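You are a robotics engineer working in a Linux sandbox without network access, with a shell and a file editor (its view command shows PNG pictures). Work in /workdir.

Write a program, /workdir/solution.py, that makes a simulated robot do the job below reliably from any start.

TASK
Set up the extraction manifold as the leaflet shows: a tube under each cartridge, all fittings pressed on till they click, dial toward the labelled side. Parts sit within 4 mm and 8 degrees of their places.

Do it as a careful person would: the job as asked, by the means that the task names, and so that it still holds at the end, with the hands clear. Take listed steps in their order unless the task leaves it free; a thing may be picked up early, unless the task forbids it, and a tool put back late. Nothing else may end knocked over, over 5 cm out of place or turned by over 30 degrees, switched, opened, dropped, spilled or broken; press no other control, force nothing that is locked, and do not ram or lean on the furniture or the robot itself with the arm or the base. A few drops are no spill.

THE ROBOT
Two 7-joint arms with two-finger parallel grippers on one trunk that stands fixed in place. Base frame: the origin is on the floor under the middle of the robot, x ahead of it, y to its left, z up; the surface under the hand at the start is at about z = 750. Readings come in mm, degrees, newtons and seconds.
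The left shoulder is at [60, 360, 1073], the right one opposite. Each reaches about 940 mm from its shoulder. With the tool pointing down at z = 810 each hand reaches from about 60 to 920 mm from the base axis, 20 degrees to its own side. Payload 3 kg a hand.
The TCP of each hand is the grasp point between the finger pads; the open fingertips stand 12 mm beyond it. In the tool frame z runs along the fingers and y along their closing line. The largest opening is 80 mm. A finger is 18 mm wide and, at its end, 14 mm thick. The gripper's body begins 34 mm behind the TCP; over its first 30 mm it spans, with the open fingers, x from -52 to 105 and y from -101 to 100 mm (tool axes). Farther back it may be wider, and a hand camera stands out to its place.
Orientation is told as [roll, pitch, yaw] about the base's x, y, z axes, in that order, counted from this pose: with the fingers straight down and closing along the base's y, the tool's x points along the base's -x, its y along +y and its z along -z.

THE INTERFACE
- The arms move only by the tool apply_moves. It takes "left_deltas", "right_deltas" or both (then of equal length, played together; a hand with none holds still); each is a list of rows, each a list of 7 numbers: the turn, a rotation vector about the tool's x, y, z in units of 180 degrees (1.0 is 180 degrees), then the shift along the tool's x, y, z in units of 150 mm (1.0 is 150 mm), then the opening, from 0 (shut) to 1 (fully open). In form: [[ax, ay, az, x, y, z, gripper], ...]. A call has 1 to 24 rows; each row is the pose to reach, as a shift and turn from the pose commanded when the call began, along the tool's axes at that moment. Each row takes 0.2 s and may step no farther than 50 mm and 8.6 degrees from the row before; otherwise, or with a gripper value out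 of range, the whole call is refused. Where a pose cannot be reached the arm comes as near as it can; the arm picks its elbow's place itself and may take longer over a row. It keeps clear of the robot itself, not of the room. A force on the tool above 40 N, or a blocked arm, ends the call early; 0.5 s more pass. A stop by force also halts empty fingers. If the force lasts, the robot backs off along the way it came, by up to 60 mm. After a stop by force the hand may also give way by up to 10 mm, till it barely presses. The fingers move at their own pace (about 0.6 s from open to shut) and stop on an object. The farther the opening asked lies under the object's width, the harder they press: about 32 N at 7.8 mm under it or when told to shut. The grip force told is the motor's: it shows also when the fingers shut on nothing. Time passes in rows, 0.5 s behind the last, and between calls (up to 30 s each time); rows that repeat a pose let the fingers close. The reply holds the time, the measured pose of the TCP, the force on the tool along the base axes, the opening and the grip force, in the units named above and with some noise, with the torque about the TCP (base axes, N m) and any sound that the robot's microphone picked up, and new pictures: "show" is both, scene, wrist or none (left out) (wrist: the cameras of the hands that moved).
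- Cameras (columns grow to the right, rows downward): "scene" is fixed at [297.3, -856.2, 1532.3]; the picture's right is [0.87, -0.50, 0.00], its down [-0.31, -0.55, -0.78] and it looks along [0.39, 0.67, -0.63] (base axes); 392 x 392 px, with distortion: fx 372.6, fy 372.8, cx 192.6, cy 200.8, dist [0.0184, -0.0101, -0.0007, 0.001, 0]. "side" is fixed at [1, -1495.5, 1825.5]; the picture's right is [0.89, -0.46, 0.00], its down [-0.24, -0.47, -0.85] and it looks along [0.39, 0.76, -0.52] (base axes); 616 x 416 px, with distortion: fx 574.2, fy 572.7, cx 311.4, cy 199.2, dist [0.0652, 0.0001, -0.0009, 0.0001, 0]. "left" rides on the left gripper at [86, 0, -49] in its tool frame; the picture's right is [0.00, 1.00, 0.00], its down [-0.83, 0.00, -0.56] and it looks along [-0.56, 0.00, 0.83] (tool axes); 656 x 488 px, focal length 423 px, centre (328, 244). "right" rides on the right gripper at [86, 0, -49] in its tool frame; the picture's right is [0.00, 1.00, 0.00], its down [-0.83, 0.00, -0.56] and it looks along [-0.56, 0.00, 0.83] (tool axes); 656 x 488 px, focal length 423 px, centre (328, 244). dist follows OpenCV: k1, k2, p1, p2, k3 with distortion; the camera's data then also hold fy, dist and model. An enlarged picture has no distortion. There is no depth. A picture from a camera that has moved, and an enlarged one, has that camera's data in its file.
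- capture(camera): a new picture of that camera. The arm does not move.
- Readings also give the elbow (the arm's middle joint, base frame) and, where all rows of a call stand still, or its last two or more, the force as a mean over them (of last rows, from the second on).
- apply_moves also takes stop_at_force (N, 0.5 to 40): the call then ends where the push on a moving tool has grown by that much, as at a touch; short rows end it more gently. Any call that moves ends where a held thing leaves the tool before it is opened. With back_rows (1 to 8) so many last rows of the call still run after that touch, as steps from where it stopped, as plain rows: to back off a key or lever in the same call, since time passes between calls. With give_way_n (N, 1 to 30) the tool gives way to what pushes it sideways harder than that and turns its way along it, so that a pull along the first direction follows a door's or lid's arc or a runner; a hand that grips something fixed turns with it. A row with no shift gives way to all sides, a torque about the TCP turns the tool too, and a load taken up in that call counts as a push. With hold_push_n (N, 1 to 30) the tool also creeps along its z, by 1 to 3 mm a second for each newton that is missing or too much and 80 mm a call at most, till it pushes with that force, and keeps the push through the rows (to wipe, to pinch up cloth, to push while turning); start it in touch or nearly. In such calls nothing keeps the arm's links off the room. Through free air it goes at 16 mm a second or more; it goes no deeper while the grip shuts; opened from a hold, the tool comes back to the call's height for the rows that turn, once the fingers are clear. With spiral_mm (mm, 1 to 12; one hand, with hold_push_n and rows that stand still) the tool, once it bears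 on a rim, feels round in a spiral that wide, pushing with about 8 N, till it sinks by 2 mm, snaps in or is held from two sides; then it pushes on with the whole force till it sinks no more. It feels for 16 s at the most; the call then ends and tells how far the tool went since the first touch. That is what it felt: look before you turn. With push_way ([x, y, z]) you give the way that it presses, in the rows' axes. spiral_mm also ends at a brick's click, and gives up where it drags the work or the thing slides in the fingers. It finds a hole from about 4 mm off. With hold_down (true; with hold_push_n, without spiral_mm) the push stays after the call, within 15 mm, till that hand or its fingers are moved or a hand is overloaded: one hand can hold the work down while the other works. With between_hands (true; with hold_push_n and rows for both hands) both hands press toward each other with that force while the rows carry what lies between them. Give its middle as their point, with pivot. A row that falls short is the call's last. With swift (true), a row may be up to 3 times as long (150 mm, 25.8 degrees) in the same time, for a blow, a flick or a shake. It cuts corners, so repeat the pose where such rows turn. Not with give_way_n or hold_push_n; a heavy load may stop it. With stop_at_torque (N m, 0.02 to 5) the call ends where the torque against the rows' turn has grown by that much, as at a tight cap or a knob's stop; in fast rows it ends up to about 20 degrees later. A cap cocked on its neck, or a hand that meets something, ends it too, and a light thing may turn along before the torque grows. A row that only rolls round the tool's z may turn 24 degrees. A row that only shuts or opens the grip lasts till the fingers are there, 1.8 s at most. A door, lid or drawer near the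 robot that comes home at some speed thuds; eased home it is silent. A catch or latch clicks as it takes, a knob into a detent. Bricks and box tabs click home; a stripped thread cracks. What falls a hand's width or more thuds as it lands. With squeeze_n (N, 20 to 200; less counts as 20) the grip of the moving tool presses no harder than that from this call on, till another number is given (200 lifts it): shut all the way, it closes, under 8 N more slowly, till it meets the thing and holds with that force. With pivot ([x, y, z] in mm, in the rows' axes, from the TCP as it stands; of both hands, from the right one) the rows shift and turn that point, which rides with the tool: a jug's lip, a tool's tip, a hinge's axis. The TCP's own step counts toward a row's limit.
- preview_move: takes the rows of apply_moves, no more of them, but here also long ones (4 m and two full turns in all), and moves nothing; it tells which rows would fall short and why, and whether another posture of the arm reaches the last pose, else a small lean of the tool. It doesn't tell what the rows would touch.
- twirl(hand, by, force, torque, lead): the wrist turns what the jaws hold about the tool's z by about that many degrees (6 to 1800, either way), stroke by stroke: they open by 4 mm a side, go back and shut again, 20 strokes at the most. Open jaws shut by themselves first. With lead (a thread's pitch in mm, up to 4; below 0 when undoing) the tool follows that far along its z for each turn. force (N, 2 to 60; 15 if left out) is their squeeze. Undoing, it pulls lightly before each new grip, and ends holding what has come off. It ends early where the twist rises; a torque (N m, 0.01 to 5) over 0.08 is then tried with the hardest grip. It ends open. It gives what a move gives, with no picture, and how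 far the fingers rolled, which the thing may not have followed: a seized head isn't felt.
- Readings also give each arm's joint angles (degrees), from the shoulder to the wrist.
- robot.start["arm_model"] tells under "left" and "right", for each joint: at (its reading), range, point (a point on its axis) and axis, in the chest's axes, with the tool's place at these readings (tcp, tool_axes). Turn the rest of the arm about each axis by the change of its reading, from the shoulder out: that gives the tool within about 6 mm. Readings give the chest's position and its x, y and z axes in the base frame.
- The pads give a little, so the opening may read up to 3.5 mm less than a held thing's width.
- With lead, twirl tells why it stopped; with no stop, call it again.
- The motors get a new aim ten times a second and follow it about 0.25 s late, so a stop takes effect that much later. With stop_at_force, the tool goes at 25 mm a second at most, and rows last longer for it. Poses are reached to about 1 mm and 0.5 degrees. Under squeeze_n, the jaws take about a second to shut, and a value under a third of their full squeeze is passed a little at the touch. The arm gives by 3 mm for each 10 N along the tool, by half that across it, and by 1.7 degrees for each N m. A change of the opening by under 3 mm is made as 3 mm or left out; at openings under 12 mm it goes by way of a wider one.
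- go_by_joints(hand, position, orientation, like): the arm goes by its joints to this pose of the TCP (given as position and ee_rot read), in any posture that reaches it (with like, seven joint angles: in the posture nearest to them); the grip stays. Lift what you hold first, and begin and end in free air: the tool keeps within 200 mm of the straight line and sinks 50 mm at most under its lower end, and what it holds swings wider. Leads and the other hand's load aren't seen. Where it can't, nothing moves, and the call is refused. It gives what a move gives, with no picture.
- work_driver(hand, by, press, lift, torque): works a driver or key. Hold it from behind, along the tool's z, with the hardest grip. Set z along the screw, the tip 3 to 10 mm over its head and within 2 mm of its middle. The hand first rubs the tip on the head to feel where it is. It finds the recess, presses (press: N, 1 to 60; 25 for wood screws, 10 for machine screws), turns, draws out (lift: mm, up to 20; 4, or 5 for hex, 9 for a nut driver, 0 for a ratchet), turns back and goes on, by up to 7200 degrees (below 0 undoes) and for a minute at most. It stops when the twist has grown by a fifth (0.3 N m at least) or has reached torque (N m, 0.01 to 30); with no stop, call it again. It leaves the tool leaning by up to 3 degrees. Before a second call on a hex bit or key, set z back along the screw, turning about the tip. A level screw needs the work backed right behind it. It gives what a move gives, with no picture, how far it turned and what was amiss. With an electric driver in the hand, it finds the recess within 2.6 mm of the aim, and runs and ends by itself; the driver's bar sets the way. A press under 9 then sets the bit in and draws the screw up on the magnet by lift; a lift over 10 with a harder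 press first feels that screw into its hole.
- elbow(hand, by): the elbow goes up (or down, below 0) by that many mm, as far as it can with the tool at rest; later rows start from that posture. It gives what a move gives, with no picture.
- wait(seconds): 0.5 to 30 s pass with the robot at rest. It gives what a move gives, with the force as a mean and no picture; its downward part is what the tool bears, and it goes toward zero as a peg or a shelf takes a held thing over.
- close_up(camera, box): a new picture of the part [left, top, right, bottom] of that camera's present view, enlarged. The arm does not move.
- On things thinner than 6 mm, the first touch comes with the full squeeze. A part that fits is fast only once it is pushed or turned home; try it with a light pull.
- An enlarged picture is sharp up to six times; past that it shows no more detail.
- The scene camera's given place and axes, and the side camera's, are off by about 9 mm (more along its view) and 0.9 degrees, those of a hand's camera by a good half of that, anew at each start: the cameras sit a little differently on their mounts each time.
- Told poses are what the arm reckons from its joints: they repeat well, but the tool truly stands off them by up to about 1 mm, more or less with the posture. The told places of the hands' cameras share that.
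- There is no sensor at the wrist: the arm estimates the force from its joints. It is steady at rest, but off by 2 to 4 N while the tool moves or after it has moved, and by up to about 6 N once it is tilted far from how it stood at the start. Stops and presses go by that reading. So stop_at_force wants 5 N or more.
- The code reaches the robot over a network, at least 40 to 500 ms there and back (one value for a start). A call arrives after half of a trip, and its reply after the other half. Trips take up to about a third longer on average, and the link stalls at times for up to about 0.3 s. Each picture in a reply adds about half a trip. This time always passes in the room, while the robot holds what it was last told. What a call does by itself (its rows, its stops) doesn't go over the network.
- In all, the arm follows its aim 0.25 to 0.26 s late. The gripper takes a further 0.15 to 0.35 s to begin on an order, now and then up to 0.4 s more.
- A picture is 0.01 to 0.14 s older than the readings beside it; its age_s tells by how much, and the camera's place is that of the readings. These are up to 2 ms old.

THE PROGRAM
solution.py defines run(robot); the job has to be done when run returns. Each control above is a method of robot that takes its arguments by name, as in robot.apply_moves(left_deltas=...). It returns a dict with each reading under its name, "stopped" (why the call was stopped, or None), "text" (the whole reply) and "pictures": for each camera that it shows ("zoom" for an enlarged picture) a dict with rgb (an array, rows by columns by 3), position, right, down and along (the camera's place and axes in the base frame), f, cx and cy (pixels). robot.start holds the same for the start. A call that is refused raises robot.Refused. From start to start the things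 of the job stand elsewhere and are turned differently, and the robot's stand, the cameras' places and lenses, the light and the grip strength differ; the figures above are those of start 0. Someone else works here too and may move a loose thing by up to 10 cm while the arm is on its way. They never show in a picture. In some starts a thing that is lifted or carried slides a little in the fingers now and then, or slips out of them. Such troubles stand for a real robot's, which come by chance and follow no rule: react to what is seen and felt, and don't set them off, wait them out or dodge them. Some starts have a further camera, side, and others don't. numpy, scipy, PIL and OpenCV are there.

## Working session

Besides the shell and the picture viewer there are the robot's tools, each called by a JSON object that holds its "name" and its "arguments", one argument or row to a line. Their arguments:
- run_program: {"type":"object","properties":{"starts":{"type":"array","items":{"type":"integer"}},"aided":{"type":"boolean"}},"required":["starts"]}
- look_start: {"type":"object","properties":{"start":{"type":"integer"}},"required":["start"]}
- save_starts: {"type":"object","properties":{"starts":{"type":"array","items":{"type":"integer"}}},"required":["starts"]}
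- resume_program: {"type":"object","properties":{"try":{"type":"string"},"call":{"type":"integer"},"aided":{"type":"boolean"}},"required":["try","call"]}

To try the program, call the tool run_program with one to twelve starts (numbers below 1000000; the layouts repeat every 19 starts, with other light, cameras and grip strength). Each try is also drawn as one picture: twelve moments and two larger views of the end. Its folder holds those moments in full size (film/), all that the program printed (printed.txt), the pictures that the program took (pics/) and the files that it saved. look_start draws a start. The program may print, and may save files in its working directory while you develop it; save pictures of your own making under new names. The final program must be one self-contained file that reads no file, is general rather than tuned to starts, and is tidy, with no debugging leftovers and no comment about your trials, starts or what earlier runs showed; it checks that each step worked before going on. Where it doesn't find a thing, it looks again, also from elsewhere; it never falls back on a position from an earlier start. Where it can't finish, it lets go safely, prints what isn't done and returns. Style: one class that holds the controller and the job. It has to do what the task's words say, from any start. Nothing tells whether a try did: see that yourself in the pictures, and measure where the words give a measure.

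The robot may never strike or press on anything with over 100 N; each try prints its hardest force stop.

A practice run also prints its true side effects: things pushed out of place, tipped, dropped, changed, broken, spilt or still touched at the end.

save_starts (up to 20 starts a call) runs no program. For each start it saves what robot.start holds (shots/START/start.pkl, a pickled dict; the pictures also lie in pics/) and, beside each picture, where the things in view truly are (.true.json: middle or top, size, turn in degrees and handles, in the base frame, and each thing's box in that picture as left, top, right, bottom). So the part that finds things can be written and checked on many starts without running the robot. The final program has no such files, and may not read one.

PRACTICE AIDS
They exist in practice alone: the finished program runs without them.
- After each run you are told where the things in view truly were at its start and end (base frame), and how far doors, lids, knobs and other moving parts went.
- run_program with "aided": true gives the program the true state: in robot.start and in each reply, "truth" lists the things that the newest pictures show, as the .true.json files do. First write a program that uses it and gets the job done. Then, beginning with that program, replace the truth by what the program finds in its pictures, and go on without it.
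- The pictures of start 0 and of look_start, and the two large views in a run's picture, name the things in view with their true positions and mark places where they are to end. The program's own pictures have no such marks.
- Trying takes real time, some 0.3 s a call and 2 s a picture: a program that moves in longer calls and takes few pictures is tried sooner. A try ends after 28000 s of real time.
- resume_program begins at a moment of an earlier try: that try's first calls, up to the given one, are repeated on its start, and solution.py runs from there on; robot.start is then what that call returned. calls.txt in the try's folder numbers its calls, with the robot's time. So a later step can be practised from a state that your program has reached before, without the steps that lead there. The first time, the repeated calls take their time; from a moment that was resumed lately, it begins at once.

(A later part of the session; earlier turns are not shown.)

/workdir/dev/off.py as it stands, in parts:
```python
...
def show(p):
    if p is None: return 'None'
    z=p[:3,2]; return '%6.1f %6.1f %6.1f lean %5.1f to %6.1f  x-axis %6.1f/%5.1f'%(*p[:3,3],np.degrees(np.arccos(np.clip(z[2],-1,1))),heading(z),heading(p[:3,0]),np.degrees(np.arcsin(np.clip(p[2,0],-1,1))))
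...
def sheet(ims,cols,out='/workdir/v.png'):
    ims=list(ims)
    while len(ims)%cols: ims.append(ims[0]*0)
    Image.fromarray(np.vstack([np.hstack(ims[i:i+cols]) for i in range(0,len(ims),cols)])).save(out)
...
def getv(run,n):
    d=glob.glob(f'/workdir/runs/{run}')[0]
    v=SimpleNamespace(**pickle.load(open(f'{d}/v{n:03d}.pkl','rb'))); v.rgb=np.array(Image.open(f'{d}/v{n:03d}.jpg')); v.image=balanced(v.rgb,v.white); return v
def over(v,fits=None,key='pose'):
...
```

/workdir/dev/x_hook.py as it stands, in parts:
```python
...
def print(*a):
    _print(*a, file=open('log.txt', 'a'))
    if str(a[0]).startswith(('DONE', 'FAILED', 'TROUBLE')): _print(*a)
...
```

View /workdir/runs/028_start170/film.png

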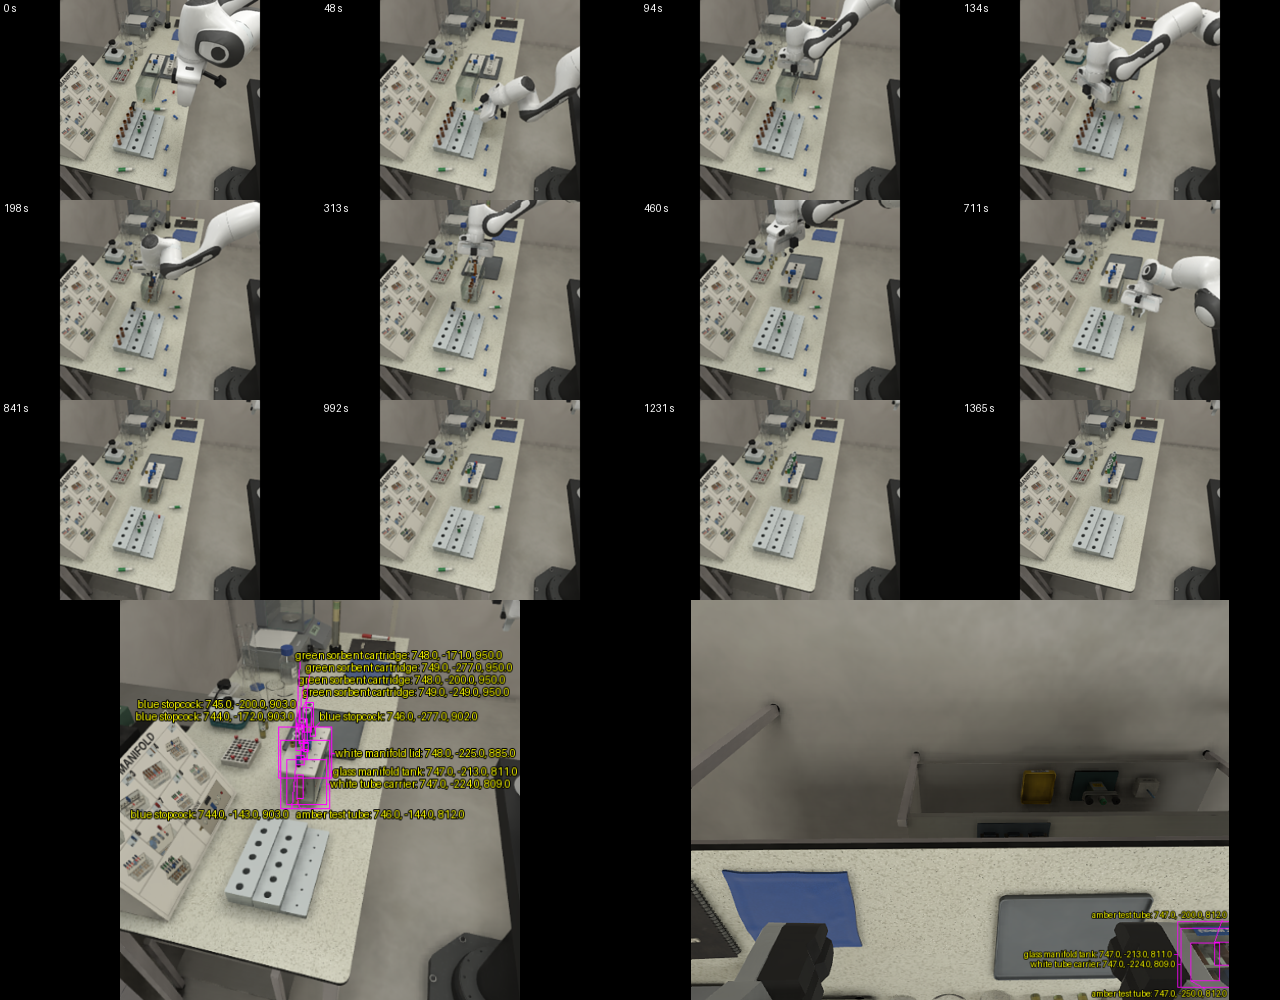

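```bash
cd /workdir && sed -n 227,277p runs/028_start170/log.txt | cut -c1-190; sed -n 593,640p runs/028_start170/log.txt | cut -c1-210
```

```text
MOVE call 204 t323 step 6: gauge 1 right -91/16>-150/16 to rack [134.3   2.   34. ] cost 4.6 
   #205 t336 r apply n4 {'swift': True} p[ 747.7 -275.8 1025.9] F[1.6 0.9 0.5] o28.7 g0  
      joints [ 19.8  54.4   2.2  43.7  13.3  76.4 109.1] asked [ 20.9  53.6  -0.3  45.1  15.5  75.7 108.4]
   #206 t341 r go_by n0  p[ 795.7  -30.2 1026.6] F[ 0.9  0.  -0.9] o28.7 g0  
   #207 t343 r apply n4 {'swift': True} p[795.9 -31.7 892. ] F[ 1.7 -1.1 -0.6] o28.7 g0  
  fit v208 gauge 0.78 d[0.4 1.  0. ] r[-0.1  0.1  0.8]
   #209 t344 r apply n3  p[795.8 -20.  856.9] F[1.9 0.7 0. ] o28.7 g0  
   #210 t346 r apply n5 {'stop_at_force': 10} p[796.8 -13.6 834.8] F[ 1.8  1.1 -0.6] o28.7 g0  
   #211 t347 r apply n1  p[796.7 -13.7 834.3] F[ 2.3  1.6 -0.7] o17.5 g42  
   #212 t352 r apply n24 {'swift': True} p[796.7 -14.3 889.5] F[-0.6 -0.4 -1. ] o17.5 g42  
   #213 t358 r apply n24 {'swift': True} p[796.4 -14.9 890.1] F[ 1.4 -1.3 -0.2] o17.5 g42  
   #214 t360 r apply n6 {'swift': True} p[795.8 -14.8 889.3] F[ 2.1 -1.1 -0.8] o17.5 g42  
  fit v215 gauge 0.68 d[-0.6 -0.3  0.7] r[-0.2  0.4  0.1]
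  fit v215 rack 0.59 d[ 0.9  0.4 -0. ] r[-0.  0.  0.]
   #216 t361 r apply n5  p[797.9 -13.7 849.1] F[ 2.3 -1.4  0.4] o17.5 g42  
  fit v217 gauge 0.45 d[ 0.5  0.2 -0.1] r[ 0.2 -0.5  0.3]
  fit v217 gauge 0.64 d[-21.6 -12.5   9.5] r[-16.1  27.7   0.2]
  fit v217 gauge 0.55 d[-0.1  0.1 -0.3] r[ 0.1  0.1 -0.2]
TROUBLE step 6 call 217 no lid can be reached
   #218 t363 r apply n1  p[797.9 -13.8 848.8] F[ 2.3 -1.3  0.3] o17.5 g42  
   #219 t365 r apply n3 {'swift': True} p[797.8 -14.3 909. ] F[ 1.7 -1.4 -1. ] o17.5 g42  
      joints [   2.    54.8   36.2   72.   -35.8   50.  -144.1] asked [   2.8   54.2   34.8   72.4  -34.7   49.6 -144.2]
   #220 t366 r go_by n0  p[771.   -6.2 908.9] F[ 2.3 -0.3 -0.6] o17.5 g42  
      joints [   5.6   49.6   30.8   77.4  -29.7   49.8 -119.7] asked [   6.1   49.5   30.1   77.3  -29.1   49.8 -119.8]
   #221 t367 r go_by n0  p[742.9   0.6 909.4] F[ 0.8 -0.8 -1.1] o17.5 g42  
      joints [ 10.4  45.   25.   82.  -23.7  49.9 -95. ] asked [ 10.3  45.2  25.2  81.9 -23.9  50.  -94.8]
   #222 t369 r go_by n0  p[714.7   7.4 909.3] F[0.7 0.6 0.4] o17.5 g42  
      joints [ 14.6  41.5  20.8  85.9 -19.6  50.6 -69.1] asked [ 15.2  41.2  20.   86.2 -18.8  50.1 -69.2]
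   #223 t370 r go_by n0  p[687.7  14.6 909.2] F[ 1.8  1.4 -1.6] o17.5 g42  
      joints [ 20.6  44.9  14.4  90.3 -17.4  43.1 -40.9] asked [ 21.7  44.7  13.1  90.3 -16.   43.2 -41.7]
   #224 t372 r go_by n0  p[660.3  22.  833.9] F[ 2.  -0.9  2.5] o17.5 g42  
      joints [ 25.1  44.5   9.9  86.9 -11.8  47.6 -16.6] asked [ 26.3  44.3   8.4  87.2 -10.2  47.2 -17.4]
   #225 t373 r go_by n0  p[662.9  29.4 848.9] F[-0.4 -0.2 -1. ] o17.5 g42  
      joints [29.1 45.8  5.5 83.6 -6.2 50.1  8. ] asked [30.7 45.6  3.5 84.  -4.7 49.7  7.7]
   #226 t374 r go_by n0  p[665.4  36.7 849.5] F[ 1.7  0.1 -1.5] o17.5 g43  
      joints [ 36.5  32.4   1.7 102.8  -1.4  44.7  38.8] asked [ 38.2  32.4  -0.3 102.9   0.2  44.7  37.9]
   #227 t376 r go_by n0  p[576.9  44.1 874.3] F[ 0.9 -0.9 -1.1] o17.5 g42  
   #228 t377 r apply n1 {'swift': True} p[577.5  43.  873.6] F[ 1.  -1.5 -1.1] o17.5 g42  
   #229 t381 r apply n21 {'stop_at_force': 6} p[576.2  43.3 800.1] F[ 4.  -0.8 -0.3] o17.5 g42 stopped in row 14 (right hand): FORCE; the commanded pose now lies on the row's line, as far al
   #230 t382 r apply n1  p[576.2  43.3 800.1] F[ 3.9 -0.8  0. ] o40.6 g0  
   #231 t383 r apply n4  p[576.1  43.2 845.4] F[1.  0.  0.3] o40.6 g0  {'heard': 'thud, thud, thud'}
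TEXT ['heard: thud, thud, thud']
   #232 t389 r apply n24 {'swift': True} p[ 253.1 -680.6 1101. ] F[2.6 0.2 0.4] o40.6 g0  
   #233 t390 r apply n1 {'swift': True} p[ 253.3 -680.6 1101.1] F[2.4 0.1 0.5] o40.6 g0  
   #234 t392 l apply n9 {'swift': True} p[ 457.3  182.4 1129.7] F[-1.2  2.1  0.6] o79.9 g0  
   #237 t395 l apply n5 {'swift': True} p[ 538.4  361.7 1090.9] F[ 0.2 -0.9  0.7] o79.9 g0  
   #240 t397 l apply n5 {'swift': True} p[ 595.9  114.5 1067.9] F[0.7 1.8 1.7] o79.9 g0  
   #243 t400 l apply n10 {'swift': True} p[ 549.8   62.8 1069. ] F[-0.8  0.9  2.4] o79.9 g0  
   #246 t413 l apply n19 {'swift': True} p[ 250.9  660.5 1099.4] F[0.9 0.9 1.5] o79.9 g0  
  found {'tube': 5, 'cartridge': 5, 'stopcock': 5, 'plug': 1, 'gauge': 0, 'rack': 1, 'tank': 1, 'lid': 1, 'carrier': 1}
MOVE call 246 t413 step 6: lid right 1/-0>1/-0 to tank [  0.   0. 113.] cost 0.1 
MOVE call 495 t835 step 12: plug 1 right 165/0>61/0 to lid [  0. -81.  20.] cost 0.7 
   #496 t841 l apply n23 {'swift': True} p[ 250.8  659.3 1100.8] F[0.7 0.  3.2] o33.7 g0  
   #497 t843 r apply n1 {'swift': True} p[ 249.8 -680.1 1099.7] F[-0.1 -0.1 -1.8] o22.1 g0  
      joints [  24.8   26.7    6.1   82.5   -2.9   70.9 -133.8] asked [  25.8   26.7    4.9   82.4   -2.4   71.  -134.2]
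   #498 t846 r go_by n0  p[ 662.2  -16.7 1063.1] F[1.  0.  1.8] o22.1 g0  
   #499 t848 r apply n6 {'swift': True} p[663.3 -18.4 839.9] F[4.  1.5 0.6] o22.1 g0  
  fit v500 plug 0.81 d[0.2 0.4 0.4] r[ 0.2  0.1 -0.1]
   #501 t849 r apply n3  p[662.8 -16.9 804.2] F[1.9 1.2 1. ] o22.1 g0  
   #502 t851 r apply n5 {'stop_at_force': 10} p[662.7 -16.6 778.7] F[2.1 0.6 1. ] o22.1 g0  
   #503 t852 r apply n1  p[662.6 -16.6 778.6] F[1.9 0.4 1. ] o11.2 g42  
   #504 t857 r apply n24 {'swift': True} p[ 746.5 -304.   966.3] F[ 1.1 -1.8  1.6] o11.2 g42  
   #505 t858 r apply n3 {'swift': True} p[ 746.7 -304.6  932.5] F[ 2.7 -0.8  0.6] o11.2 g42  
  fit v506 plug 0.72 d[0.4 0.8 0.8] r[ 1.5 -0.9 -0. ]
  fit v506 lid 0.73 d[2.4 0.5 0.2] r[0.  0.  0.1]
   #507 t860 r apply n2  p[ 749.6 -303.2  918.6] F[2.  0.3 0.2] o11.2 g42  
  fit v508 plug 0.73 d[ 0.3  0.1 -0.6] r[ 0.3 -0.3 -0.2]
  fit v508 lid 0.81 d[2.3 0.4 0.4] r[0.  0.  0.2]
   #509 t864 r apply n24 {'stop_at_force': 24} p[ 750.4 -303.6  908. ] F[ 2.5 -0.2  4.5] o11.2 g42 stopped in row 19 (right hand): FORCE; the commanded pose now lies on the row's line, as far along as the tool 
   #510 t865 r apply n2  p[ 749.4 -304.5  915.5] F[ 2.7 -0.6  1.3] o11.2 g42  
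   #511 t870 r apply n24 {'stop_at_force': 33} p[ 751.4 -303.1  913.5] F[ 1.1 -0.7  4.4] o11.2 g42 stopped in row 21 (right hand): FORCE; the commanded pose now lies on the row's line, as far along as the tool 
   #512 t871 r apply n1  p[ 749.3 -302.7  928.7] F[ 2.8  0.4 -0.5] o11.2 g41  
TROUBLE step 12 call 512 the plug does not go in
   #513 t872 r apply n1  p[ 749.5 -302.7  929.1] F[ 2.8  0.5 -0.5] o11.2 g42  
   #514 t877 r apply n24 {'swift': True} p[662.1 -17.  830.3] F[ 2.2 -0.8  0. ] o11.2 g42  
   #515 t878 r apply n1 {'swift': True} p[662.1 -17.1 830.3] F[ 2.3 -0.6  0. ] o11.2 g42  
  fit v516 plug 0.70 d[-0.2 -0.3  0.3] r[-0.2  0.3  0.4]
  fit v516 rack 0.69 d[ 0.3 -0.6 -0.1] r[-0.  -0.  -0.1]
   #517 t880 r apply n5  p[662.4 -17.5 790.3] F[2.5 1.  0.2] o11.2 g42  
  fit v518 plug 0.70 d[0.2 0.1 0.1] r[-0.1 -0.4 -0. ]
  fit v518 rack 0.75 d[ 0.3 -0.4 -0.2] r[-0.  -0.  -0.1]
   #519 t881 r apply n3  p[661.7 -17.3 781.4] F[0.2 0.1 0.1] o11.2 g42  
   #520 t882 r apply n1  p[662.5 -16.9 778.8] F[-0.4 -0.5  2.2] o11.2 g42  
   #521 t883 r apply n1  p[662.9 -16.8 777.5] F[ 1.1 -0.1  0.6] o34.3 g0  
   #522 t885 r apply n4  p[662.7 -17.4 822.2] F[ 0.2 -0.2  1.2] o34.3 g0  
  fit v523 plug 0.83 d[ 0.9 -0.1  0.3] r[0.3 0.2 0.2]
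   #524 t890 r apply n24 {'swift': True} p[ 248.  -679.7 1098. ] F[ 2.1 -2.   0.6] o34.3 g0  
   #525 t891 r apply n1 {'swift': True} p[ 248.3 -679.7 1098.1] F[ 2.1 -2.   0.6] o34.3 g0  
   #526 t894 l apply n10 {'swift': True} p[ 430.1  115.9 1134.1] F[-0.2  0.9  1.5] o79.9 g0  
   #529 t896 l apply n6 {'swift': True} p[ 525.7  273.4 1077.6] F[-0.1  0.   1.8] o79.9 g0  
   #532 t898 l apply n8 {'swift': True} p[ 580.3   94.9 1072.2] F[ 0.1 -0.1  0.2] o79.9 g0  
   #535 t900 l apply n5 {'swift': True} p[ 520.9  -27.  1086.2] F[ 0.   1.2 -0.1] o79.9 g0  
   #538 t906 l apply n1 {'swift': True} p[ 521.   -27.  1086.2] F[ 0.1  1.2 -0.1] o79.9 g0  
      joints [-52.2 -36.1  -4.7 148.3  -3.1  67.8 -54.8] asked [-53.4 -36.2  -3.8 148.5  -2.4  67.6 -55.5]
   #539 t911 l go_by n0  p[ 250.1  660.1 1100.5] F[0.9 0.9 1.5] o79.9 g0  
   #540 t912 l apply n1 {'swift': True} p[ 250.3  660.1 1099.3] F[0.8 1.3 1.9] o79.9 g0  
  found {'tube': 5, 'cartridge': 5, 'stopcock': 5, 'plug': 1, 'gauge': 0, 'rack': 1, 'tank': 1, 'lid': 1, 'carrier': 1}
MOVE call 540 t912 step 12: plug 1 right 0/0>75/0 to lid [  0. -81.  20.] cost 0.4 
   #541 t917 r apply n18 {'swift': True} p[664.5 -18.2 838.7] F[ 2.8  0.  -0.5] o22.4 g0  
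```

```bash
cd /workdir && export OMP_NUM_THREADS=1 && python - <<'E'
exec(open('/workdir/dev/off.py').read())
a=getv('028_start170',215); b=getv('028_start170',217)
print([(f['kind'],round(f['score'],2)) for f in b.fits])
sheet([over(a,a.fits[:1]),b.rgb[::-1,::-1],over(b,b.fits[:1]),over(b,b.fits[2:3])],2)
print(show(b.fits[0]['pose'])); print(show(b.fits[2]['pose']))
E
```

```text
[('gauge', 0.45), ('gauge', 0.64), ('gauge', 0.55)]
 798.4  -13.5  798.6 lean   0.8 to -160.8  x-axis  -59.5/  0.2
 776.9  -25.7  805.2 lean  31.8 to   30.1  x-axis  -59.8/ -0.1
```

View /workdir/v.png

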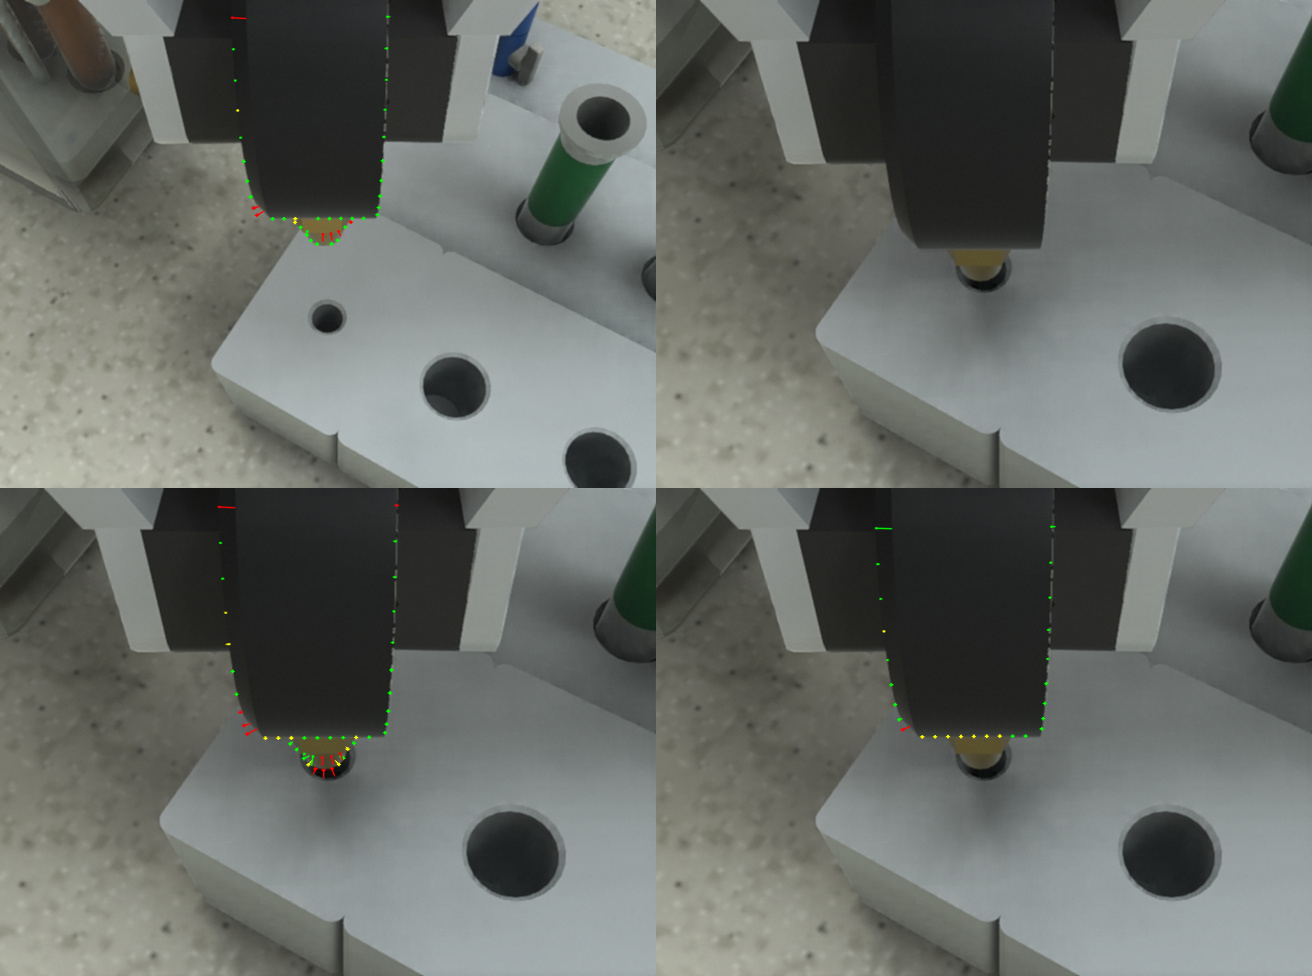

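```bash
cd /workdir && cat src/b_vision.py
```

```text
# ---------------------------------------------------------------- pictures

def project(view, points):
    local = (points - view.pose[:3, 3]) @ view.pose[:3, :3]
    return local[..., :2] / np.maximum(local[..., 2:], 1) * view.focal + view.centre


def at_height(view, pixels, z):
    """Where the rays through the pixels meet the level z."""
    flat = (np.asarray(pixels, float) - view.centre) / view.focal
    rays = np.concatenate([flat, np.ones_like(flat[..., :1])], -1) @ view.pose[:3, :3].T
    return view.pose[:3, 3] + rays * (z - view.pose[2, 3]) / rays[..., 2:]


def inside(view, pixels, margin=3):
    return ((pixels > margin) & (pixels < np.array(view.rgb.shape[1::-1]) - 1 - margin)).all(-1)


def sample(image, pixels):
    return cv2.remap(image, pixels.astype(np.float32), None, cv2.INTER_LINEAR, borderMode=cv2.BORDER_REPLICATE)


def balanced(rgb, white):
    """The picture without the camera's cast and exposure."""
    image = cv2.GaussianBlur(rgb.astype(np.float32), (0, 0), 0.7) / np.float32(white)
    return image / np.percentile(image[::4, ::4], 70)


def tints(colours):
    """Blueness, greenness and brightness."""
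    red, green, blue = np.moveaxis(colours, -1, 0)
    total = red + green + blue + 0.15
    return np.stack([(blue - red) / total, (green - (red + blue) / 2) / total, 0.15 * np.log(total / 3.15)], -1)


def speckle_matches(views, search, step):
    """Pixels of the same bench speckles in each pair of views."""
    half, size = int(14 / step), int(700 / step)
    corner = np.mean([at_height(view, view.centre, BENCH) for view in views], 0) - [350, 350, 0]
    grid = corner + step * np.dstack([*np.indices((size, size)), np.zeros((size, size))])
    maps = []
    for view in views:
        pixels = project(view, grid)
        fingers = (pixels[..., 1] > 360) & (np.abs(pixels[..., 0] - view.centre[0]) > 140)
        grey = np.log(sample(view.rgb, pixels).astype(np.float32).mean(2) + 5)
        detail = cv2.GaussianBlur(grey, (0, 0), 0.9 / step) - cv2.GaussianBlur(grey, (0, 0), 3.5 / step)
        seen = cv2.erode((inside(view, pixels) & ~fingers).astype(np.uint8), np.ones((2 * half + 7,) * 2))
        maps.append((np.clip(detail, -0.08, 0.08), seen))
    matches, wide = [], half + search
    for (first, (one, seen)), (second, (other, also_seen)) in itertools.combinations(zip(views, maps), 2):
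        pairs = []
        for i, j in itertools.product(range(wide, size - wide - 1, 2 * half), repeat=2):
            patch = one[i - half:i + half + 1, j - half:j + half + 1]
            if not (seen[i, j] and also_seen[i, j]) or np.mean(np.abs(patch) > 0.079) > 0.08:
                continue
            score = cv2.matchTemplate(other[i - wide:i + wide + 1, j - wide:j + wide + 1], patch, cv2.TM_CCOEFF_NORMED)
            k, m = np.unravel_index(score.argmax(), score.shape)
            if score[k, m] > 0.55 and 0 < min(k, m) and max(k, m) < 2 * search:
                shift = [k + summit(*score[k - 1:k + 2, m]) - search, m + summit(*score[k, m - 1:m + 2]) - search, 0]
                pairs.append([project(first, grid[i, j]), project(second, grid[i, j] + step * np.array(shift))])
        if len(pairs) > 4:
            matches.append((first, second, np.array(pairs)))
    return matches


def summit(before, peak, after):
    return np.clip((after - before) / (2 * (2 * peak - before - after) + 1e-9), -0.5, 0.5)


def pad_edges(views, mount, widest):
    """Points on the straight edges of the open pads (tool frame), and the pixels and pixel normals that they show at."""
    marks = np.array([[(6.75, y, 11.3), (0.61, 0, 0.79)] for y in np.arange(43, 48.5)]
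                     + [[(9, 49, z), (0.55, 0.84, 0)] for z in range(-3, 9, 2)])
    points, outward = np.vstack([marks, marks * [1, -1, 1]]).transpose(1, 0, 2)
    steady = SimpleNamespace(pose=CAMERA @ mount, focal=views[0].focal, centre=views[0].centre,
                             image=np.mean([view.image for view in views], 0))
    change, seen = np.tile(-TINTS[NAMES.index('dark')], (len(points), 1)), points
    for reach in (widest, 1):
        shifts, clear, _ = edge_shifts(steady, seen, outward, change, reach)
        seen = seen + shifts[:, None] * outward
    pixels = project(steady, seen)
    kept = (clear > 0.15) & inside(views[0], pixels, 5)
    return points[kept], pixels[kept], unit(project(steady, seen + outward) - pixels)[kept]


def camera_mount(views):
    """How the camera truly sits on its hand: all views must agree on the bench's speckles and on the pads.

    The pads' span tells its depth best, but is not believed where the speckles tell a quite different one.
    """
    def misses(error, any_span):
        for view in views:
            view.pose = view.told @ twist(error)
        apart = [at_height(first, pairs[:, 0], BENCH) - at_height(second, pairs[:, 1], BENCH)
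                 for first, second, pairs in matches]
        on_hand = SimpleNamespace(pose=CAMERA @ twist(error), focal=views[0].focal, centre=views[0].centre)
        beside = np.repeat(((project(on_hand, points * [1, 1 + any_span * error[6] / 100, 1]) - pixels) * normals).sum(1), 40)
        return np.concatenate([each[:, :2].ravel() for each in apart] + [beside, error / [10, 10, 10, 1, 1, 1, 10]])

    def solve(scale=0.7, any_span=False):
        found = least_squares(misses, error, loss='cauchy', f_scale=scale, args=(any_span,)).x
        misses(found, any_span)
        return found

    error, (points, pixels, normals) = np.zeros(7), (np.zeros((0, size)) for size in (3, 2, 2))
    for search, step, scales in ((26, 1.0, (6, 3, 1.5, 0.7)), (10, 1.0, (3, 1.5)), (5, 0.7, (1.5, 0.7))):
        matches = speckle_matches(views, search, step)
        for scale in scales:
            error = solve(scale)
        points, pixels, normals = pad_edges(views, twist(error), 2 + 0.7 * scales[0])
    return twist(solve(any_span=abs(solve(any_span=True)[2] - solve()[2]) > 2.5))


@functools.lru_cache(maxsize=None)
def edge_points(kind):
    """Rows of point, direction, rod radius and solid along all the edges that a shape can show."""
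    rows = []
    for index, (colour, is_rod, pose, half) in enumerate(SHAPES[kind]):
        if NAMES[colour] == 'glass':
            continue
        step, marks = max(1.0, half.max() / 12), []
        for axis in (2,) if is_rod else range(3):
            along = np.eye(3)[axis]
            count = int(2 * (half[axis] - 0.7) / step)
            spots = (np.arange(count) - (count - 1) / 2) * step
            if is_rod:
                marks += [(spot * along, along, side * half[0]) for spot in spots for side in (-1, 1)]
            else:
                corners = [half * np.roll([0, a, b], axis) for a, b in itertools.product((-1, 1), repeat=2)]
                marks += [(corner + spot * along, along, 0) for spot in spots for corner in corners]
        if is_rod:
            for angle in np.linspace(0, 2 * np.pi, int(np.clip(4 * half[0], 12, 40)), endpoint=False):
                marks += [(half * [np.cos(angle), np.sin(angle), side], [-np.sin(angle), np.cos(angle), 0], 0)
                          for side in (-1, 1)]
        rows += [[*carry(pose, point), *pose[:3, :3] @ way, radius, index] for point, way, radius in marks]
    if kind == 'stopcock':  # where the white barrel comes out of the body
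        round_barrel = np.linspace(0, 2 * np.pi, 28, endpoint=False)
        y, z = 4.15 * np.cos(round_barrel), 17 + 4.15 * np.sin(round_barrel)
        for side in (-1, 1):
            seam = np.c_[side * np.sqrt(5.8 ** 2 - y ** 2), y, z]
            rows += np.c_[seam, unit(np.gradient(seam, axis=0)), np.zeros((len(seam), 2))].tolist()
    return np.array(rows)


def outline(kind, pose, view, others):
    """The edges that the thing shows in the view: points, their normals, and the change of tint across them."""
    eye, rows = view.pose[:3, 3], edge_points(kind)
    points, way, radius, own = carry(pose, rows[:, :3]), rows[:, 3:6] @ pose[:3, :3].T, rows[:, 6:7], rows[:, 7]
    toward = eye - points - way * ((eye - points) * way).sum(1, keepdims=True)
    lean = np.clip(radius / (norm(toward, axis=1, keepdims=True) + 1e-9), -1, 1)
    points = points + radius * (lean * unit(toward) + np.sqrt(1 - lean ** 2) * np.cross(way, unit(toward)))
    shown = inside(view, project(view, points), 6) & (np.abs((unit(points - eye) * way).sum(1)) < 0.98)
    points, way, own = points[shown], way[shown], own[shown]
    normals = unit(np.cross(way, points - eye))
    solids = stack(moved(pose, SHAPES[kind]) + others)
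    (before, near), (after, far) = (cast(solids, eye, points + side * 0.35 * normals) for side in (-1, 1))
    colours = np.append(solids.colour, NAMES.index('bench'))
    behind = np.where(before == own, far, near) - norm(points - eye, axis=1)
    kept = ((before == own) != (after == own)) & (behind > -2) & ((colours[before] != colours[after]) | (behind > 4))
    return points[kept], normals[kept], (TINTS[colours[after]] - TINTS[colours[before]])[kept]


def edge_shifts(view, points, normals, change, reach):
    """How far along its normal each edge truly lies, how clear it is there, and its pixel's size."""
    pixel = norm(points - view.pose[:3, 3], axis=1) / view.focal
    step = np.maximum(reach / 8, 0.6 * pixel)
    shifts = np.arange(-12, 13) * step[:, None]
    profile = sample(view.image, project(view, points[:, None] + shifts[..., None] * normals[:, None]))
    mean = profile.mean(1, keepdims=True)
    evenly = 10 * tints(mean + (profile - mean) / 10)  # linear in the colours, so that blur doesn't shift an edge
    slope = 3.76 * ndimage.gaussian_filter1d(evenly, 1.5, axis=1, order=1, mode='nearest')
    size = (change ** 2).sum(1, keepdims=True)
    clear = np.where(size > 0, np.einsum('nkc,nc->nk', slope, change) / (size + 1e-9), np.abs(slope[..., 2]) / 0.04)
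    away = shifts / np.maximum(reach, 1.5 * pixel)[:, None]
    rank = np.where(np.abs(away) <= 1, clear * (1 - 0.4 * away ** 2), -9)
    row, best = np.arange(len(points)), rank.argmax(1)
    before, peak, after = (clear[row, best + k] for k in (-1, 0, 1))
    return shifts[row, best] + step * summit(before, peak, after), np.clip(peak, 0, 1) * (peak >= np.maximum(before, after)), pixel


def in_the_way(kind, pose, view, others):
    """Those other solids that may hide the thing or lie behind it."""
    if not others:
        return []
    eye, solids, points = view.pose[:3, 3], stack(others), carry(pose, edge_points(kind)[::5, :3])
    rays = unit(points - eye)
    spread = norm(np.cross(rays[:, None], solids.middle - eye), axis=2).min(0)
    return list(itertools.compress(others, spread < norm(solids.half, axis=1) + 10))


def fit(kind, pose, views, others, slack, reaches=(4, 2, 1.2, 1.2), axes=None):
    """Moves the shape onto its edges in the views; gives its pose and the share of edges that it met.

    `slack` is how far it may shift along and turn about `axes` (if left out: level ones at its mark, x along
    a lying thing). A stopcock is also free to spin about its own axis.
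    """
    if axes is None:
        axes = frame(*(pose @ SHAPES[kind][0][2])[:3, 3], heading(pose[:3, 2]))
    slack = np.r_[slack, 30 * (kind == 'stopcock')]
    hiding = [in_the_way(kind, pose, view, view.hand + others) for view in views]
    first, step, stiff = inv(axes) @ pose, np.zeros(7), np.diag(1 / np.maximum(slack, 1e-4) ** 2)
    for reach in reaches:
        found = []
        for view, solids in zip(views, hiding):
            points, normals, change = outline(kind, pose, view, solids)
            if len(points):
                found.append((points, normals, change.any(1), *edge_shifts(view, points, normals, change, reach)))
        if sum(len(each[0]) for each in found) < 15:
            return pose, 0.0
        points, normals, coloured, shifts, clear, pixel = map(np.concatenate, zip(*found))
        spin = np.cross(points - pose[:3, 3], normals) @ pose[:3, 2]
        points, normals = carry(inv(axes), points) - step[:3], normals @ axes[:3, :3]
        lever, worth = np.c_[normals, np.radians(np.c_[np.cross(points, normals), spin])], np.where(coloured, 1, 0.3)
        weight = worth * np.minimum(clear / 0.4, 1) ** 2 / (0.12 + 0.5 * pixel) ** 2 * min(1, 5 * len(found) / worth.sum())
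        scale, change = np.maximum(reach / 3, 0.7 * pixel), np.zeros(7)
        for wider in (3, 1.5, 1, 1):
            robust = weight / (1 + ((shifts - lever @ change) / (wider * scale)) ** 2) ** 2
            change = np.linalg.solve(lever.T * robust @ lever + stiff, lever.T * robust @ shifts - stiff @ step)
        step += change
        pose = axes @ twist(step) @ first @ frame(yaw=step[6])
    met = np.minimum(clear / 0.3, 1) * np.exp(-((shifts - lever @ change) / np.maximum(reach / 2.5 + 0.3, 1.3 * pixel)) ** 2)
    return pose, float(met @ worth / (worth.sum() + 8))


def faint_proof(kind, pose, view, others):
    """How many more of the faint edges of a stopcock's handle, or of a cartridge's ends, are there than are wanting."""
    points, normals, change = outline(kind, pose, view, in_the_way(kind, pose, view, view.hand + others))
    faint = norm(carry(inv(pose), points)[:, :2], axis=1) > 6.3 if kind == 'stopcock' else ~change.any(1)
    if not faint.any():
        return 0
    shifts, clear, _ = edge_shifts(view, points[faint], normals[faint], change[faint], 1)
    return (np.minimum(clear / 0.3, 1) * np.exp(-(shifts / 0.8) ** 2) - 0.45).sum()


def best_fit(kind, poses, views, others, *how):
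    """The best of the fits from several poses; in doubt, the one that is turned like the first."""
    def merit(each):
        proofs = [faint_proof(kind, each[0], view, others) for view in views] if kind in ('stopcock', 'cartridge') else 0
        return each[1] + np.mean(proofs) / 100 - gap(each[0], poses[0])[1] / 9000

    fits = [fit(kind, pose, views, others, *how) for pose in poses]
    return max(fits, key=merit) if len(fits) > 1 else fits[0]


def spots(view, colour):
    """The middles of the patches of a colour, and of their halves, with their areas in pixels."""
    tint, wanted = tints(view.image)[..., :2], np.float32(TINTS[NAMES.index(colour), :2])
    along, across = np.moveaxis(tint @ np.array([wanted, [-wanted[1], wanted[0]]]).T, -1, 0)
    mask = (along > 0.42 * wanted @ wanted) & (np.abs(across) < 0.45 * along)
    mask = cv2.morphologyEx(mask.astype(np.uint8), cv2.MORPH_OPEN, np.ones((2, 2)))
    labels, _ = ndimage.label(cv2.morphologyEx(mask, cv2.MORPH_CLOSE, np.ones((3, 3))))
    for pixels in ndimage.value_indices(labels, ignore_value=0).values():
        pixels = np.array(pixels[::-1], float).T
        if len(pixels) >= 25:
            offsets = pixels - pixels.mean(0)
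            side = offsets @ np.linalg.eigh(offsets.T @ offsets)[1][:, 1] > 0
            yield from ((part.mean(0), len(part)) for part in (pixels, pixels[side], pixels[~side]))


def mark_areas(kind, poses, view):
    """How many pixels the thing's mark would fill at each of the poses."""
    _, is_rod, place, half = SHAPES[kind][0]
    sight = (inv(poses @ place) @ view.pose[:, 3])[:, :3]
    facing = np.abs(unit(sight))
    if is_rod:
        area = np.pi * half[0] ** 2 * facing[:, 2] + 4 * half[0] * half[2] * norm(facing[:, :2], axis=1)
    else:
        area = 4 * facing @ (half.prod() / half)
    return area * (view.focal / norm(sight, axis=1)) ** 2


@functools.lru_cache(maxsize=None)
def core_points(kind):
    """Points inside a shape's solids, and the tints that they should show."""
    shape = [solid for solid in SHAPES[kind] if NAMES[solid[0]] != 'glass']
    points = [carry(pose, np.outer((-0.75, -0.25, 0.25, 0.75), half * ((0, 0, 1) if is_rod else 1)))
              for _, is_rod, pose, half in shape]
    return np.vstack(points), np.repeat(TINTS[[solid[0] for solid in shape]], 4, 0)


def likeness(kind, poses, view):
    """A quick measure, up to 1, of how well the colours in the view suit the thing at each of the poses."""
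    points, wanted = core_points(kind)
    pixels = project(view, points @ poses[:, :3, :3].transpose(0, 2, 1) + poses[:, None, :3, 3])
    apart = norm(tints(sample(view.image, pixels)) - wanted, axis=2)
    worth = np.where(wanted.any(1), 1, 0.3)
    return (np.maximum(0, 1 - apart / 0.22) * inside(view, pixels)) @ worth / worth.sum()


def spun(kind, pose, step=60):
    """The pose and, for a stopcock, those with its handle elsewhere."""
    return [pose @ frame(yaw=spin) for spin in range(0, 360, step if kind == 'stopcock' else 360)]


def twins(kind, pose, step=60):
    """The pose and those that look much like it: with the handle elsewhere, or end for end."""
    mark = frame(*(pose @ SHAPES[kind][0][2])[:3, 3])
    ends = [pose, mark @ frame(yaw=180) @ inv(mark) @ pose] if kind == 'lid' or not upright(pose) else [pose]
    return [each for end in ends for each in spun(kind, end, step)]
```

```bash
cd /workdir && W=170; grep -n -B16 "does not get there" runs/028_start175/log.txt | cut -c1-170 | head -36; echo; grep -A200 "MOVE.*step 18" runs/028_start176/log.txt | cut -c1-170 | head -60
```

```text
165-  fit v151 lid 0.78 d[ 1.2  0.1 -0.5] r[ 0.2 -1.4  0.2]
166-  fit v151 tank 0.50 d[ 0.9 -0.   0. ] r[ 0. -0. -0.]
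167-   #152 t245 r apply n2  p[ 565.8 -214.7  918.5] F[ 1.4  2.3 -4.5] o17.6 g40  {'T': [-0.23, 0.03, 0.18]}
168-  fit v153 lid 0.79 d[-0.9 -0.3 -0.8] r[-0.1  1.1 -0.3]
169-  fit v153 tank 0.33 d[-0.  0. -0.] r[ 0. -0. -0.]
170-   #154 t247 r apply n3  p[ 564.7 -215.1  911.1] F[ 1.3 -0.2 -5. ] o17.6 g41  {'T': [0.09, 0.07, 0.13]}
171-   #155 t248 r apply n1  p[ 565.  -215.2  906.1] F[ 1.4 -0.2 -4.6] o17.6 g41  {'T': [0.1, 0.1, 0.28]}
172-   #156 t249 r apply n1  p[ 565.3 -215.1  906. ] F[ 0.4 -0.2 -1.8] o40.8 g0  
173-   #157 t250 r apply n4  p[ 564.6 -215.1  951.2] F[ 0.9 -0.4 -2. ] o40.8 g0  
174-  fit v158 lid 0.80 d[ 1.1  0.6 -0. ] r[-0.   0.   0.2]
175-MOVE call 158 t250 step 7: stopcock 4 left -171/51>-2/-39 to rack [0. 0. 5.] cost 1.8 
176-   #159 t255 r apply n16 {'swift': True} p[ 250.3 -679.4 1099.6] F[-0.1  1.1 -2.4] o40.8 g0  
177-   #160 t256 l apply n1 {'swift': True} p[ 250.3  660.3 1099.9] F[-0.9  0.6  1.1] o22.2 g0  
178-      joints [ 70.3   7.2   5.8 118.5 -59.3  65.8 -62.7] asked [ 73.8   7.1   2.  118.6 -58.8  65.3 -63. ]
179-   #161 t261 l go_by n0  p[ 324.5 -161.4 1058.1] F[-0.3 -0.3 -0.5] o22.2 g0  
180-   #162 t262 l apply n7 {'swift': True} p[ 326.  -160.6  974.5] F[ 0.4 -0.8  0.5] o22.2 g0  
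181:TROUBLE step 7 call 162 the left arm does not get there
182-   #163 t263 l apply n4 {'swift': True} p[ 325.6 -160.1 1049.8] F[-1.5 -0.1  1.3] o22.2 g0  
183-      joints [-52.2 -36.2  -4.8 148.4  -3.1  67.8 -55. ] asked [-53.3 -36.1  -3.8 148.4  -2.4  67.6 -55.5]
184-   #164 t268 l go_by n0  p[ 249.5  659.9 1100.4] F[-1.5 -1.  -0.2] o22.2 g0  
185-   #165 t269 l apply n1 {'swift': True} p[ 249.9  660.  1100.3] F[-1.2 -1.2 -1.3] o22.2 g0  
186-   #166 t271 l apply n9 {'swift': True} p[ 459.8  183.4 1130.7] F[-1.1  0.4 -1.5] o79.8 g0  
187-   #169 t273 l apply n5 {'swift': True} p[ 538.6  360.9 1090.5] F[-1.4  0.5  0.9] o79.8 g0  
188-   #172 t275 l apply n5 {'swift': True} p[ 597.7  115.2 1068.4] F[-1.6  0.  -1.1] o79.8 g0  
189-   #175 t278 l apply n10 {'swift': True} p[ 549.7   62.5 1069.9] F[ 0.  -0.4  1.4] o79.8 g0  
190-   #178 t283 r apply n11 {'swift': True} p[ 250.7 -679.9 1099.2] F[ 0.7  0.4 -0.4] o79.6 g0  
191-  found {'tube': 5, 'cartridge': 5, 'stopcock': 5, 'plug': 1, 'gauge': 1, 'rack': 1, 'tank': 1, 'lid': 1, 'carrier': 1}
192-MOVE call 178 t283 step 7: stopcock 4 left -171/51>-3/-39 to rack [0. 0. 5.] cost 3.0 
193-   #179 t285 l apply n1 {'swift': True} p[ 549.9   62.7 1069.7] F[ 0.4 -0.4  0.3] o22.0 g0  
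194-      joints [ 69.5   6.6   6.4 119.3 -59.8  65.  -62.7] asked [ 73.6   6.7   2.2 119.1 -59.1  64.9 -63.1]
195-   #180 t290 l go_by n0  p[ 324.9 -159.8 1058.3] F[0.  2.3 2.1] o22.0 g0  
196-   #181 t291 l apply n7 {'swift': True} p[ 323.5 -160.3  943.1] F[-1.4  0.5  2.6] o22.0 g0  
197:TROUBLE step 7 call 181 the left arm does not get there

MOVE call 608 t1016 step 18: gauge 1 right -172/14r31>4/14r31 to lid [37.  0. 21.] cost 5.0 
   #609 t1022 l apply n24 {'swift': True} p[ 247.9  658.9 1104. ] F[ 0.4 -1.1  0.1] o37.6 g0  
   #610 t1023 l apply n1 {'swift': True} p[ 248.1  658.8 1104. ] F[ 0.3 -1.   0. ] o37.6 g0  
   #611 t1024 r apply n1 {'swift': True} p[ 247.9 -678.2 1133.4] F[-0.7 -0.3 -0.6] o51.7 g0  
      joints [  50.8   44.4   -2.5   46.3  -30.7   99.9 -137. ] asked [  51.6   44.6   -4.2   46.   -29.5   99.9 -137.7]
   #612 t1028 r go_by n0  p[ 611.2  106.8 1133.3] F[-0.6 -0.5 -0.3] o51.7 g0  
   #613 t1030 r apply n7 {'swift': True} p[621.9 115.3 879. ] F[-1.8 -0.3  0.7] o51.7 g0  
  fit v614 gauge 0.58 d[-0.9  0.1 -0.4] r[0.2 0.6 0.4]
   #615 t1031 r apply n3  p[632.1  98.9 849.3] F[-3.2 -0.4  1. ] o51.7 g0  
   #616 t1033 r apply n5 {'stop_at_force': 10} p[639.4  86.3 828.8] F[-1.4 -0.5  1.2] o51.7 g0  
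   #617 t1035 r apply n1  p[639.5  86.4 829. ] F[-1.  -0.7  0.5] o40.7 g34  
   #618 t1038 r apply n10 {'swift': True} p[ 639.1   87.2 1049.1] F[-1.  -0.5 -2.4] o40.7 g34  
      joints [  41.6   40.    -2.2   62.8  -17.4   87.7 -106.6] asked [  41.2   40.    -1.5   62.6  -17.8   87.8 -106.6]
   #619 t1039 r go_by n0  p[ 643.9   48.9 1049. ] F[-2.5 -0.1  1.4] o40.7 g33  
      joints [ 33.6  36.2   0.3  67.5  -5.4  86.6 -78.4] asked [ 33.9  36.3  -0.   67.5  -5.2  86.7 -78.6]
   #620 t1040 r go_by n0  p[ 647.9   11.6 1049.8] F[-1.5 -1.3 -0.2] o40.7 g34  
      joints [ 28.5  32.1  -1.8  74.4   8.8  83.8 -51.4] asked [ 26.2  32.1   1.4  74.5   7.3  83.7 -50.6]
   #621 t1042 r go_by n0  p[ 651.9  -25.7 1048.8] F[-1.6 -0.1 -0.8] o40.7 g34  
      joints [ 19.3  27.9   1.8  82.5  20.2  79.8 -23.3] asked [ 18.6  27.8   2.7  82.8  19.9  79.5 -23.2]
   #622 t1043 r go_by n0  p[ 656.3  -62.9 1049.2] F[-2.9 -0.1  1.8] o40.7 g34  
      joints [10.9 23.9  4.5 91.3 32.6 75.1  3.3] asked [11.2 23.7  4.  91.6 32.8 74.9  3.3]
   #623 t1045 r go_by n0  p[ 660.4  -99.9 1049. ] F[-3.4 -0.8  0.3] o40.7 g33  
   #624 t1046 r apply n4 {'swift': True} p[ 660.2 -100.4  957.4] F[-2.8 -0.6  2.1] o40.7 g33  
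  fit v625 gauge 0.22 d[-0.4 -0.3  0.4] r[-0.1  0.7 -0.3]
  fit v625 gauge 0.37 d[40.2 -7.   3.5] r[ -5.4 -47.6 -29.9]
  fit v625 gauge 0.33 d[ 1.4 -0.8  1. ] r[-0.2 -2.1 -1.3]
MOVE call 625 t1046 step 18: gauge 1 right 4/14r31>104/-15 to rack [-75.9  11.8   9. ] cost 1.2 
   #626 t1053 r apply n24 {'swift': True} p[423.9  43.3 922.5] F[-1.5 -0.3  1.2] o40.7 g34  
   #627 t1055 r apply n6 {'swift': True} p[424.2  42.7 788.1] F[-0.9  0.4  2.7] o40.7 g34  
   #628 t1056 r apply n4 {'stop_at_force': 8} p[424.2  42.8 787.9] F[-3.  -0.8  3.2] o40.7 g34 stopped in row 3 (right hand): FORCE; the commanded pose now lies on the ro
   #629 t1057 r apply n1  p[424.3  42.8 787.9] F[-1.5 -0.3  2. ] o63.6 g0  
   #630 t1058 r apply n4  p[424.   42.8 833.4] F[-1.9 -1.4  0.7] o63.6 g0  
  fit v631 gauge 0.05 d[ 1.   2.1 -0. ] r[-0.  -0.   7.2]
  fit v631 gauge 0.07 d[-0.3  1.1  0. ] r[ 0.1 -0.  -1.5]
TROUBLE step 18 call 631 the gauge is not where it should be
   #632 t1061 r apply n9 {'swift': True} p[ 424.7   41.8 1133. ] F[-2.4 -0.5  1.5] o63.6 g0  
      joints [-54.9 -33.7  -3.8 141.7  -2.2  72.1 -57.4] asked [-54.8 -33.8  -3.8 141.8  -2.2  71.9 -57.2]
   #633 t1064 r go_by n0  p[ 249.2 -679.5 1133.7] F[-1.1  0.1  1.1] o63.6 g0  
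   #634 t1065 r apply n1 {'swift': True} p[ 250.5 -681.  1100.1] F[-1.7  0.2  0.9] o63.6 g0  
   #635 t1068 l apply n10 {'swift': True} p[ 459.7  149.4 1111.7] F[ 0.5 -1.6  0.1] o80.0 g0  
   #638 t1070 l apply n6 {'swift': True} p[ 542.4  314.2 1065.6] F[ 0.4 -1.7  0.4] o80.0 g0  
   #641 t1072 l apply n7 {'swift': True} p[ 612.3  110.  1046.6] F[-0.2 -1.  -0.9] o80.0 g0  
   #644 t1075 l apply n6 {'swift': True} p[ 546.4   21.  1058.1] F[ 0.9 -2.2  0.4] o80.0 g0  
   #647 t1082 l apply n20 {'swift': True} p[ 251.2  659.8 1100.8] F[-0.9 -0.5  0.2] o80.0 g0  
  found {'tube': 5, 'cartridge': 5, 'stopcock': 5, 'plug': 1, 'gauge': 1, 'rack': 1, 'tank': 1, 'lid': 1, 'carrier': 1}
MOVE call 647 t1082 step 18: gauge 1 left -123/51>-90/-38 to rack [134.3   2.   34. ] cost 0.7 
   #648 t1084 r apply n2 {'swift': True} p[ 527.7 -515.5 1141.9] F[-0.4 -0.8  0.6] o79.6 g0  
      joints [-55.3 -33.9  -3.2 140.7  -2.1  73.1 -57.1] asked [-54.7 -33.9  -3.8 140.6  -2.2  73.2 -57.3]
   #649 t1088 r go_by n0  p[ 250.5 -680.  1142.3] F[-1.9 -0.8  1.1] o79.6 g0  
   #650 t1089 r apply n2 {'swift': True} p[ 249.9 -679.5 1099.9] F[-1.3 -0.5  2.2] o79.6 g0  
   #651 t1090 l apply n1 {'swift': True} p[ 251.2  659.3 1137. ] F[ 0.  -1.2  0.1] o52.1 g0  
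      joints [ 56.5   5.5   7.8 107.2 -42.9  98.  -52.6] asked [ 64.6   5.2  -0.9 107.4 -42.2  97.2 -53. ]
   #652 t1093 l go_by n0  p[ 407.6  -17.6 1136.9] F[ 0.4 -1.7  0. ] o52.1 g0  
   #653 t1096 l apply n9 {'swift': True} p[408.5 -18.5 807.2] F[-0.4 -2.   1.1] o52.1 g0  
  fit v654 gauge 0.63 d[-0.3 -0.3  0.1] r[ 0.3 -0.1  0.2]
   #655 t1097 l apply n3  p[422.5   5.2 784.8] F[ 0.  -1.7  1.2] o52.1 g0  
   #656 t1099 l apply n5 {'stop_at_force': 10} p[433.7  21.2 769.3] F[ 0.9 -1.7  1.8] o52.1 g0  
   #657 t1100 l apply n1  p[433.8  21.2 769.5] F[-0.3 -1.5  1.1] o40.9 g34  
   #658 t1103 l apply n6 {'swift': True} p[433.1  21.  884.6] F[-0.1 -0.1  0. ] o40.9 g34  
      joints [ 44.1  16.4  -1.7 106.2 -22.9  78.3 -66.5] asked [ 44.5  16.2  -2.2 106.4 -23.   78.  -66.5]
```

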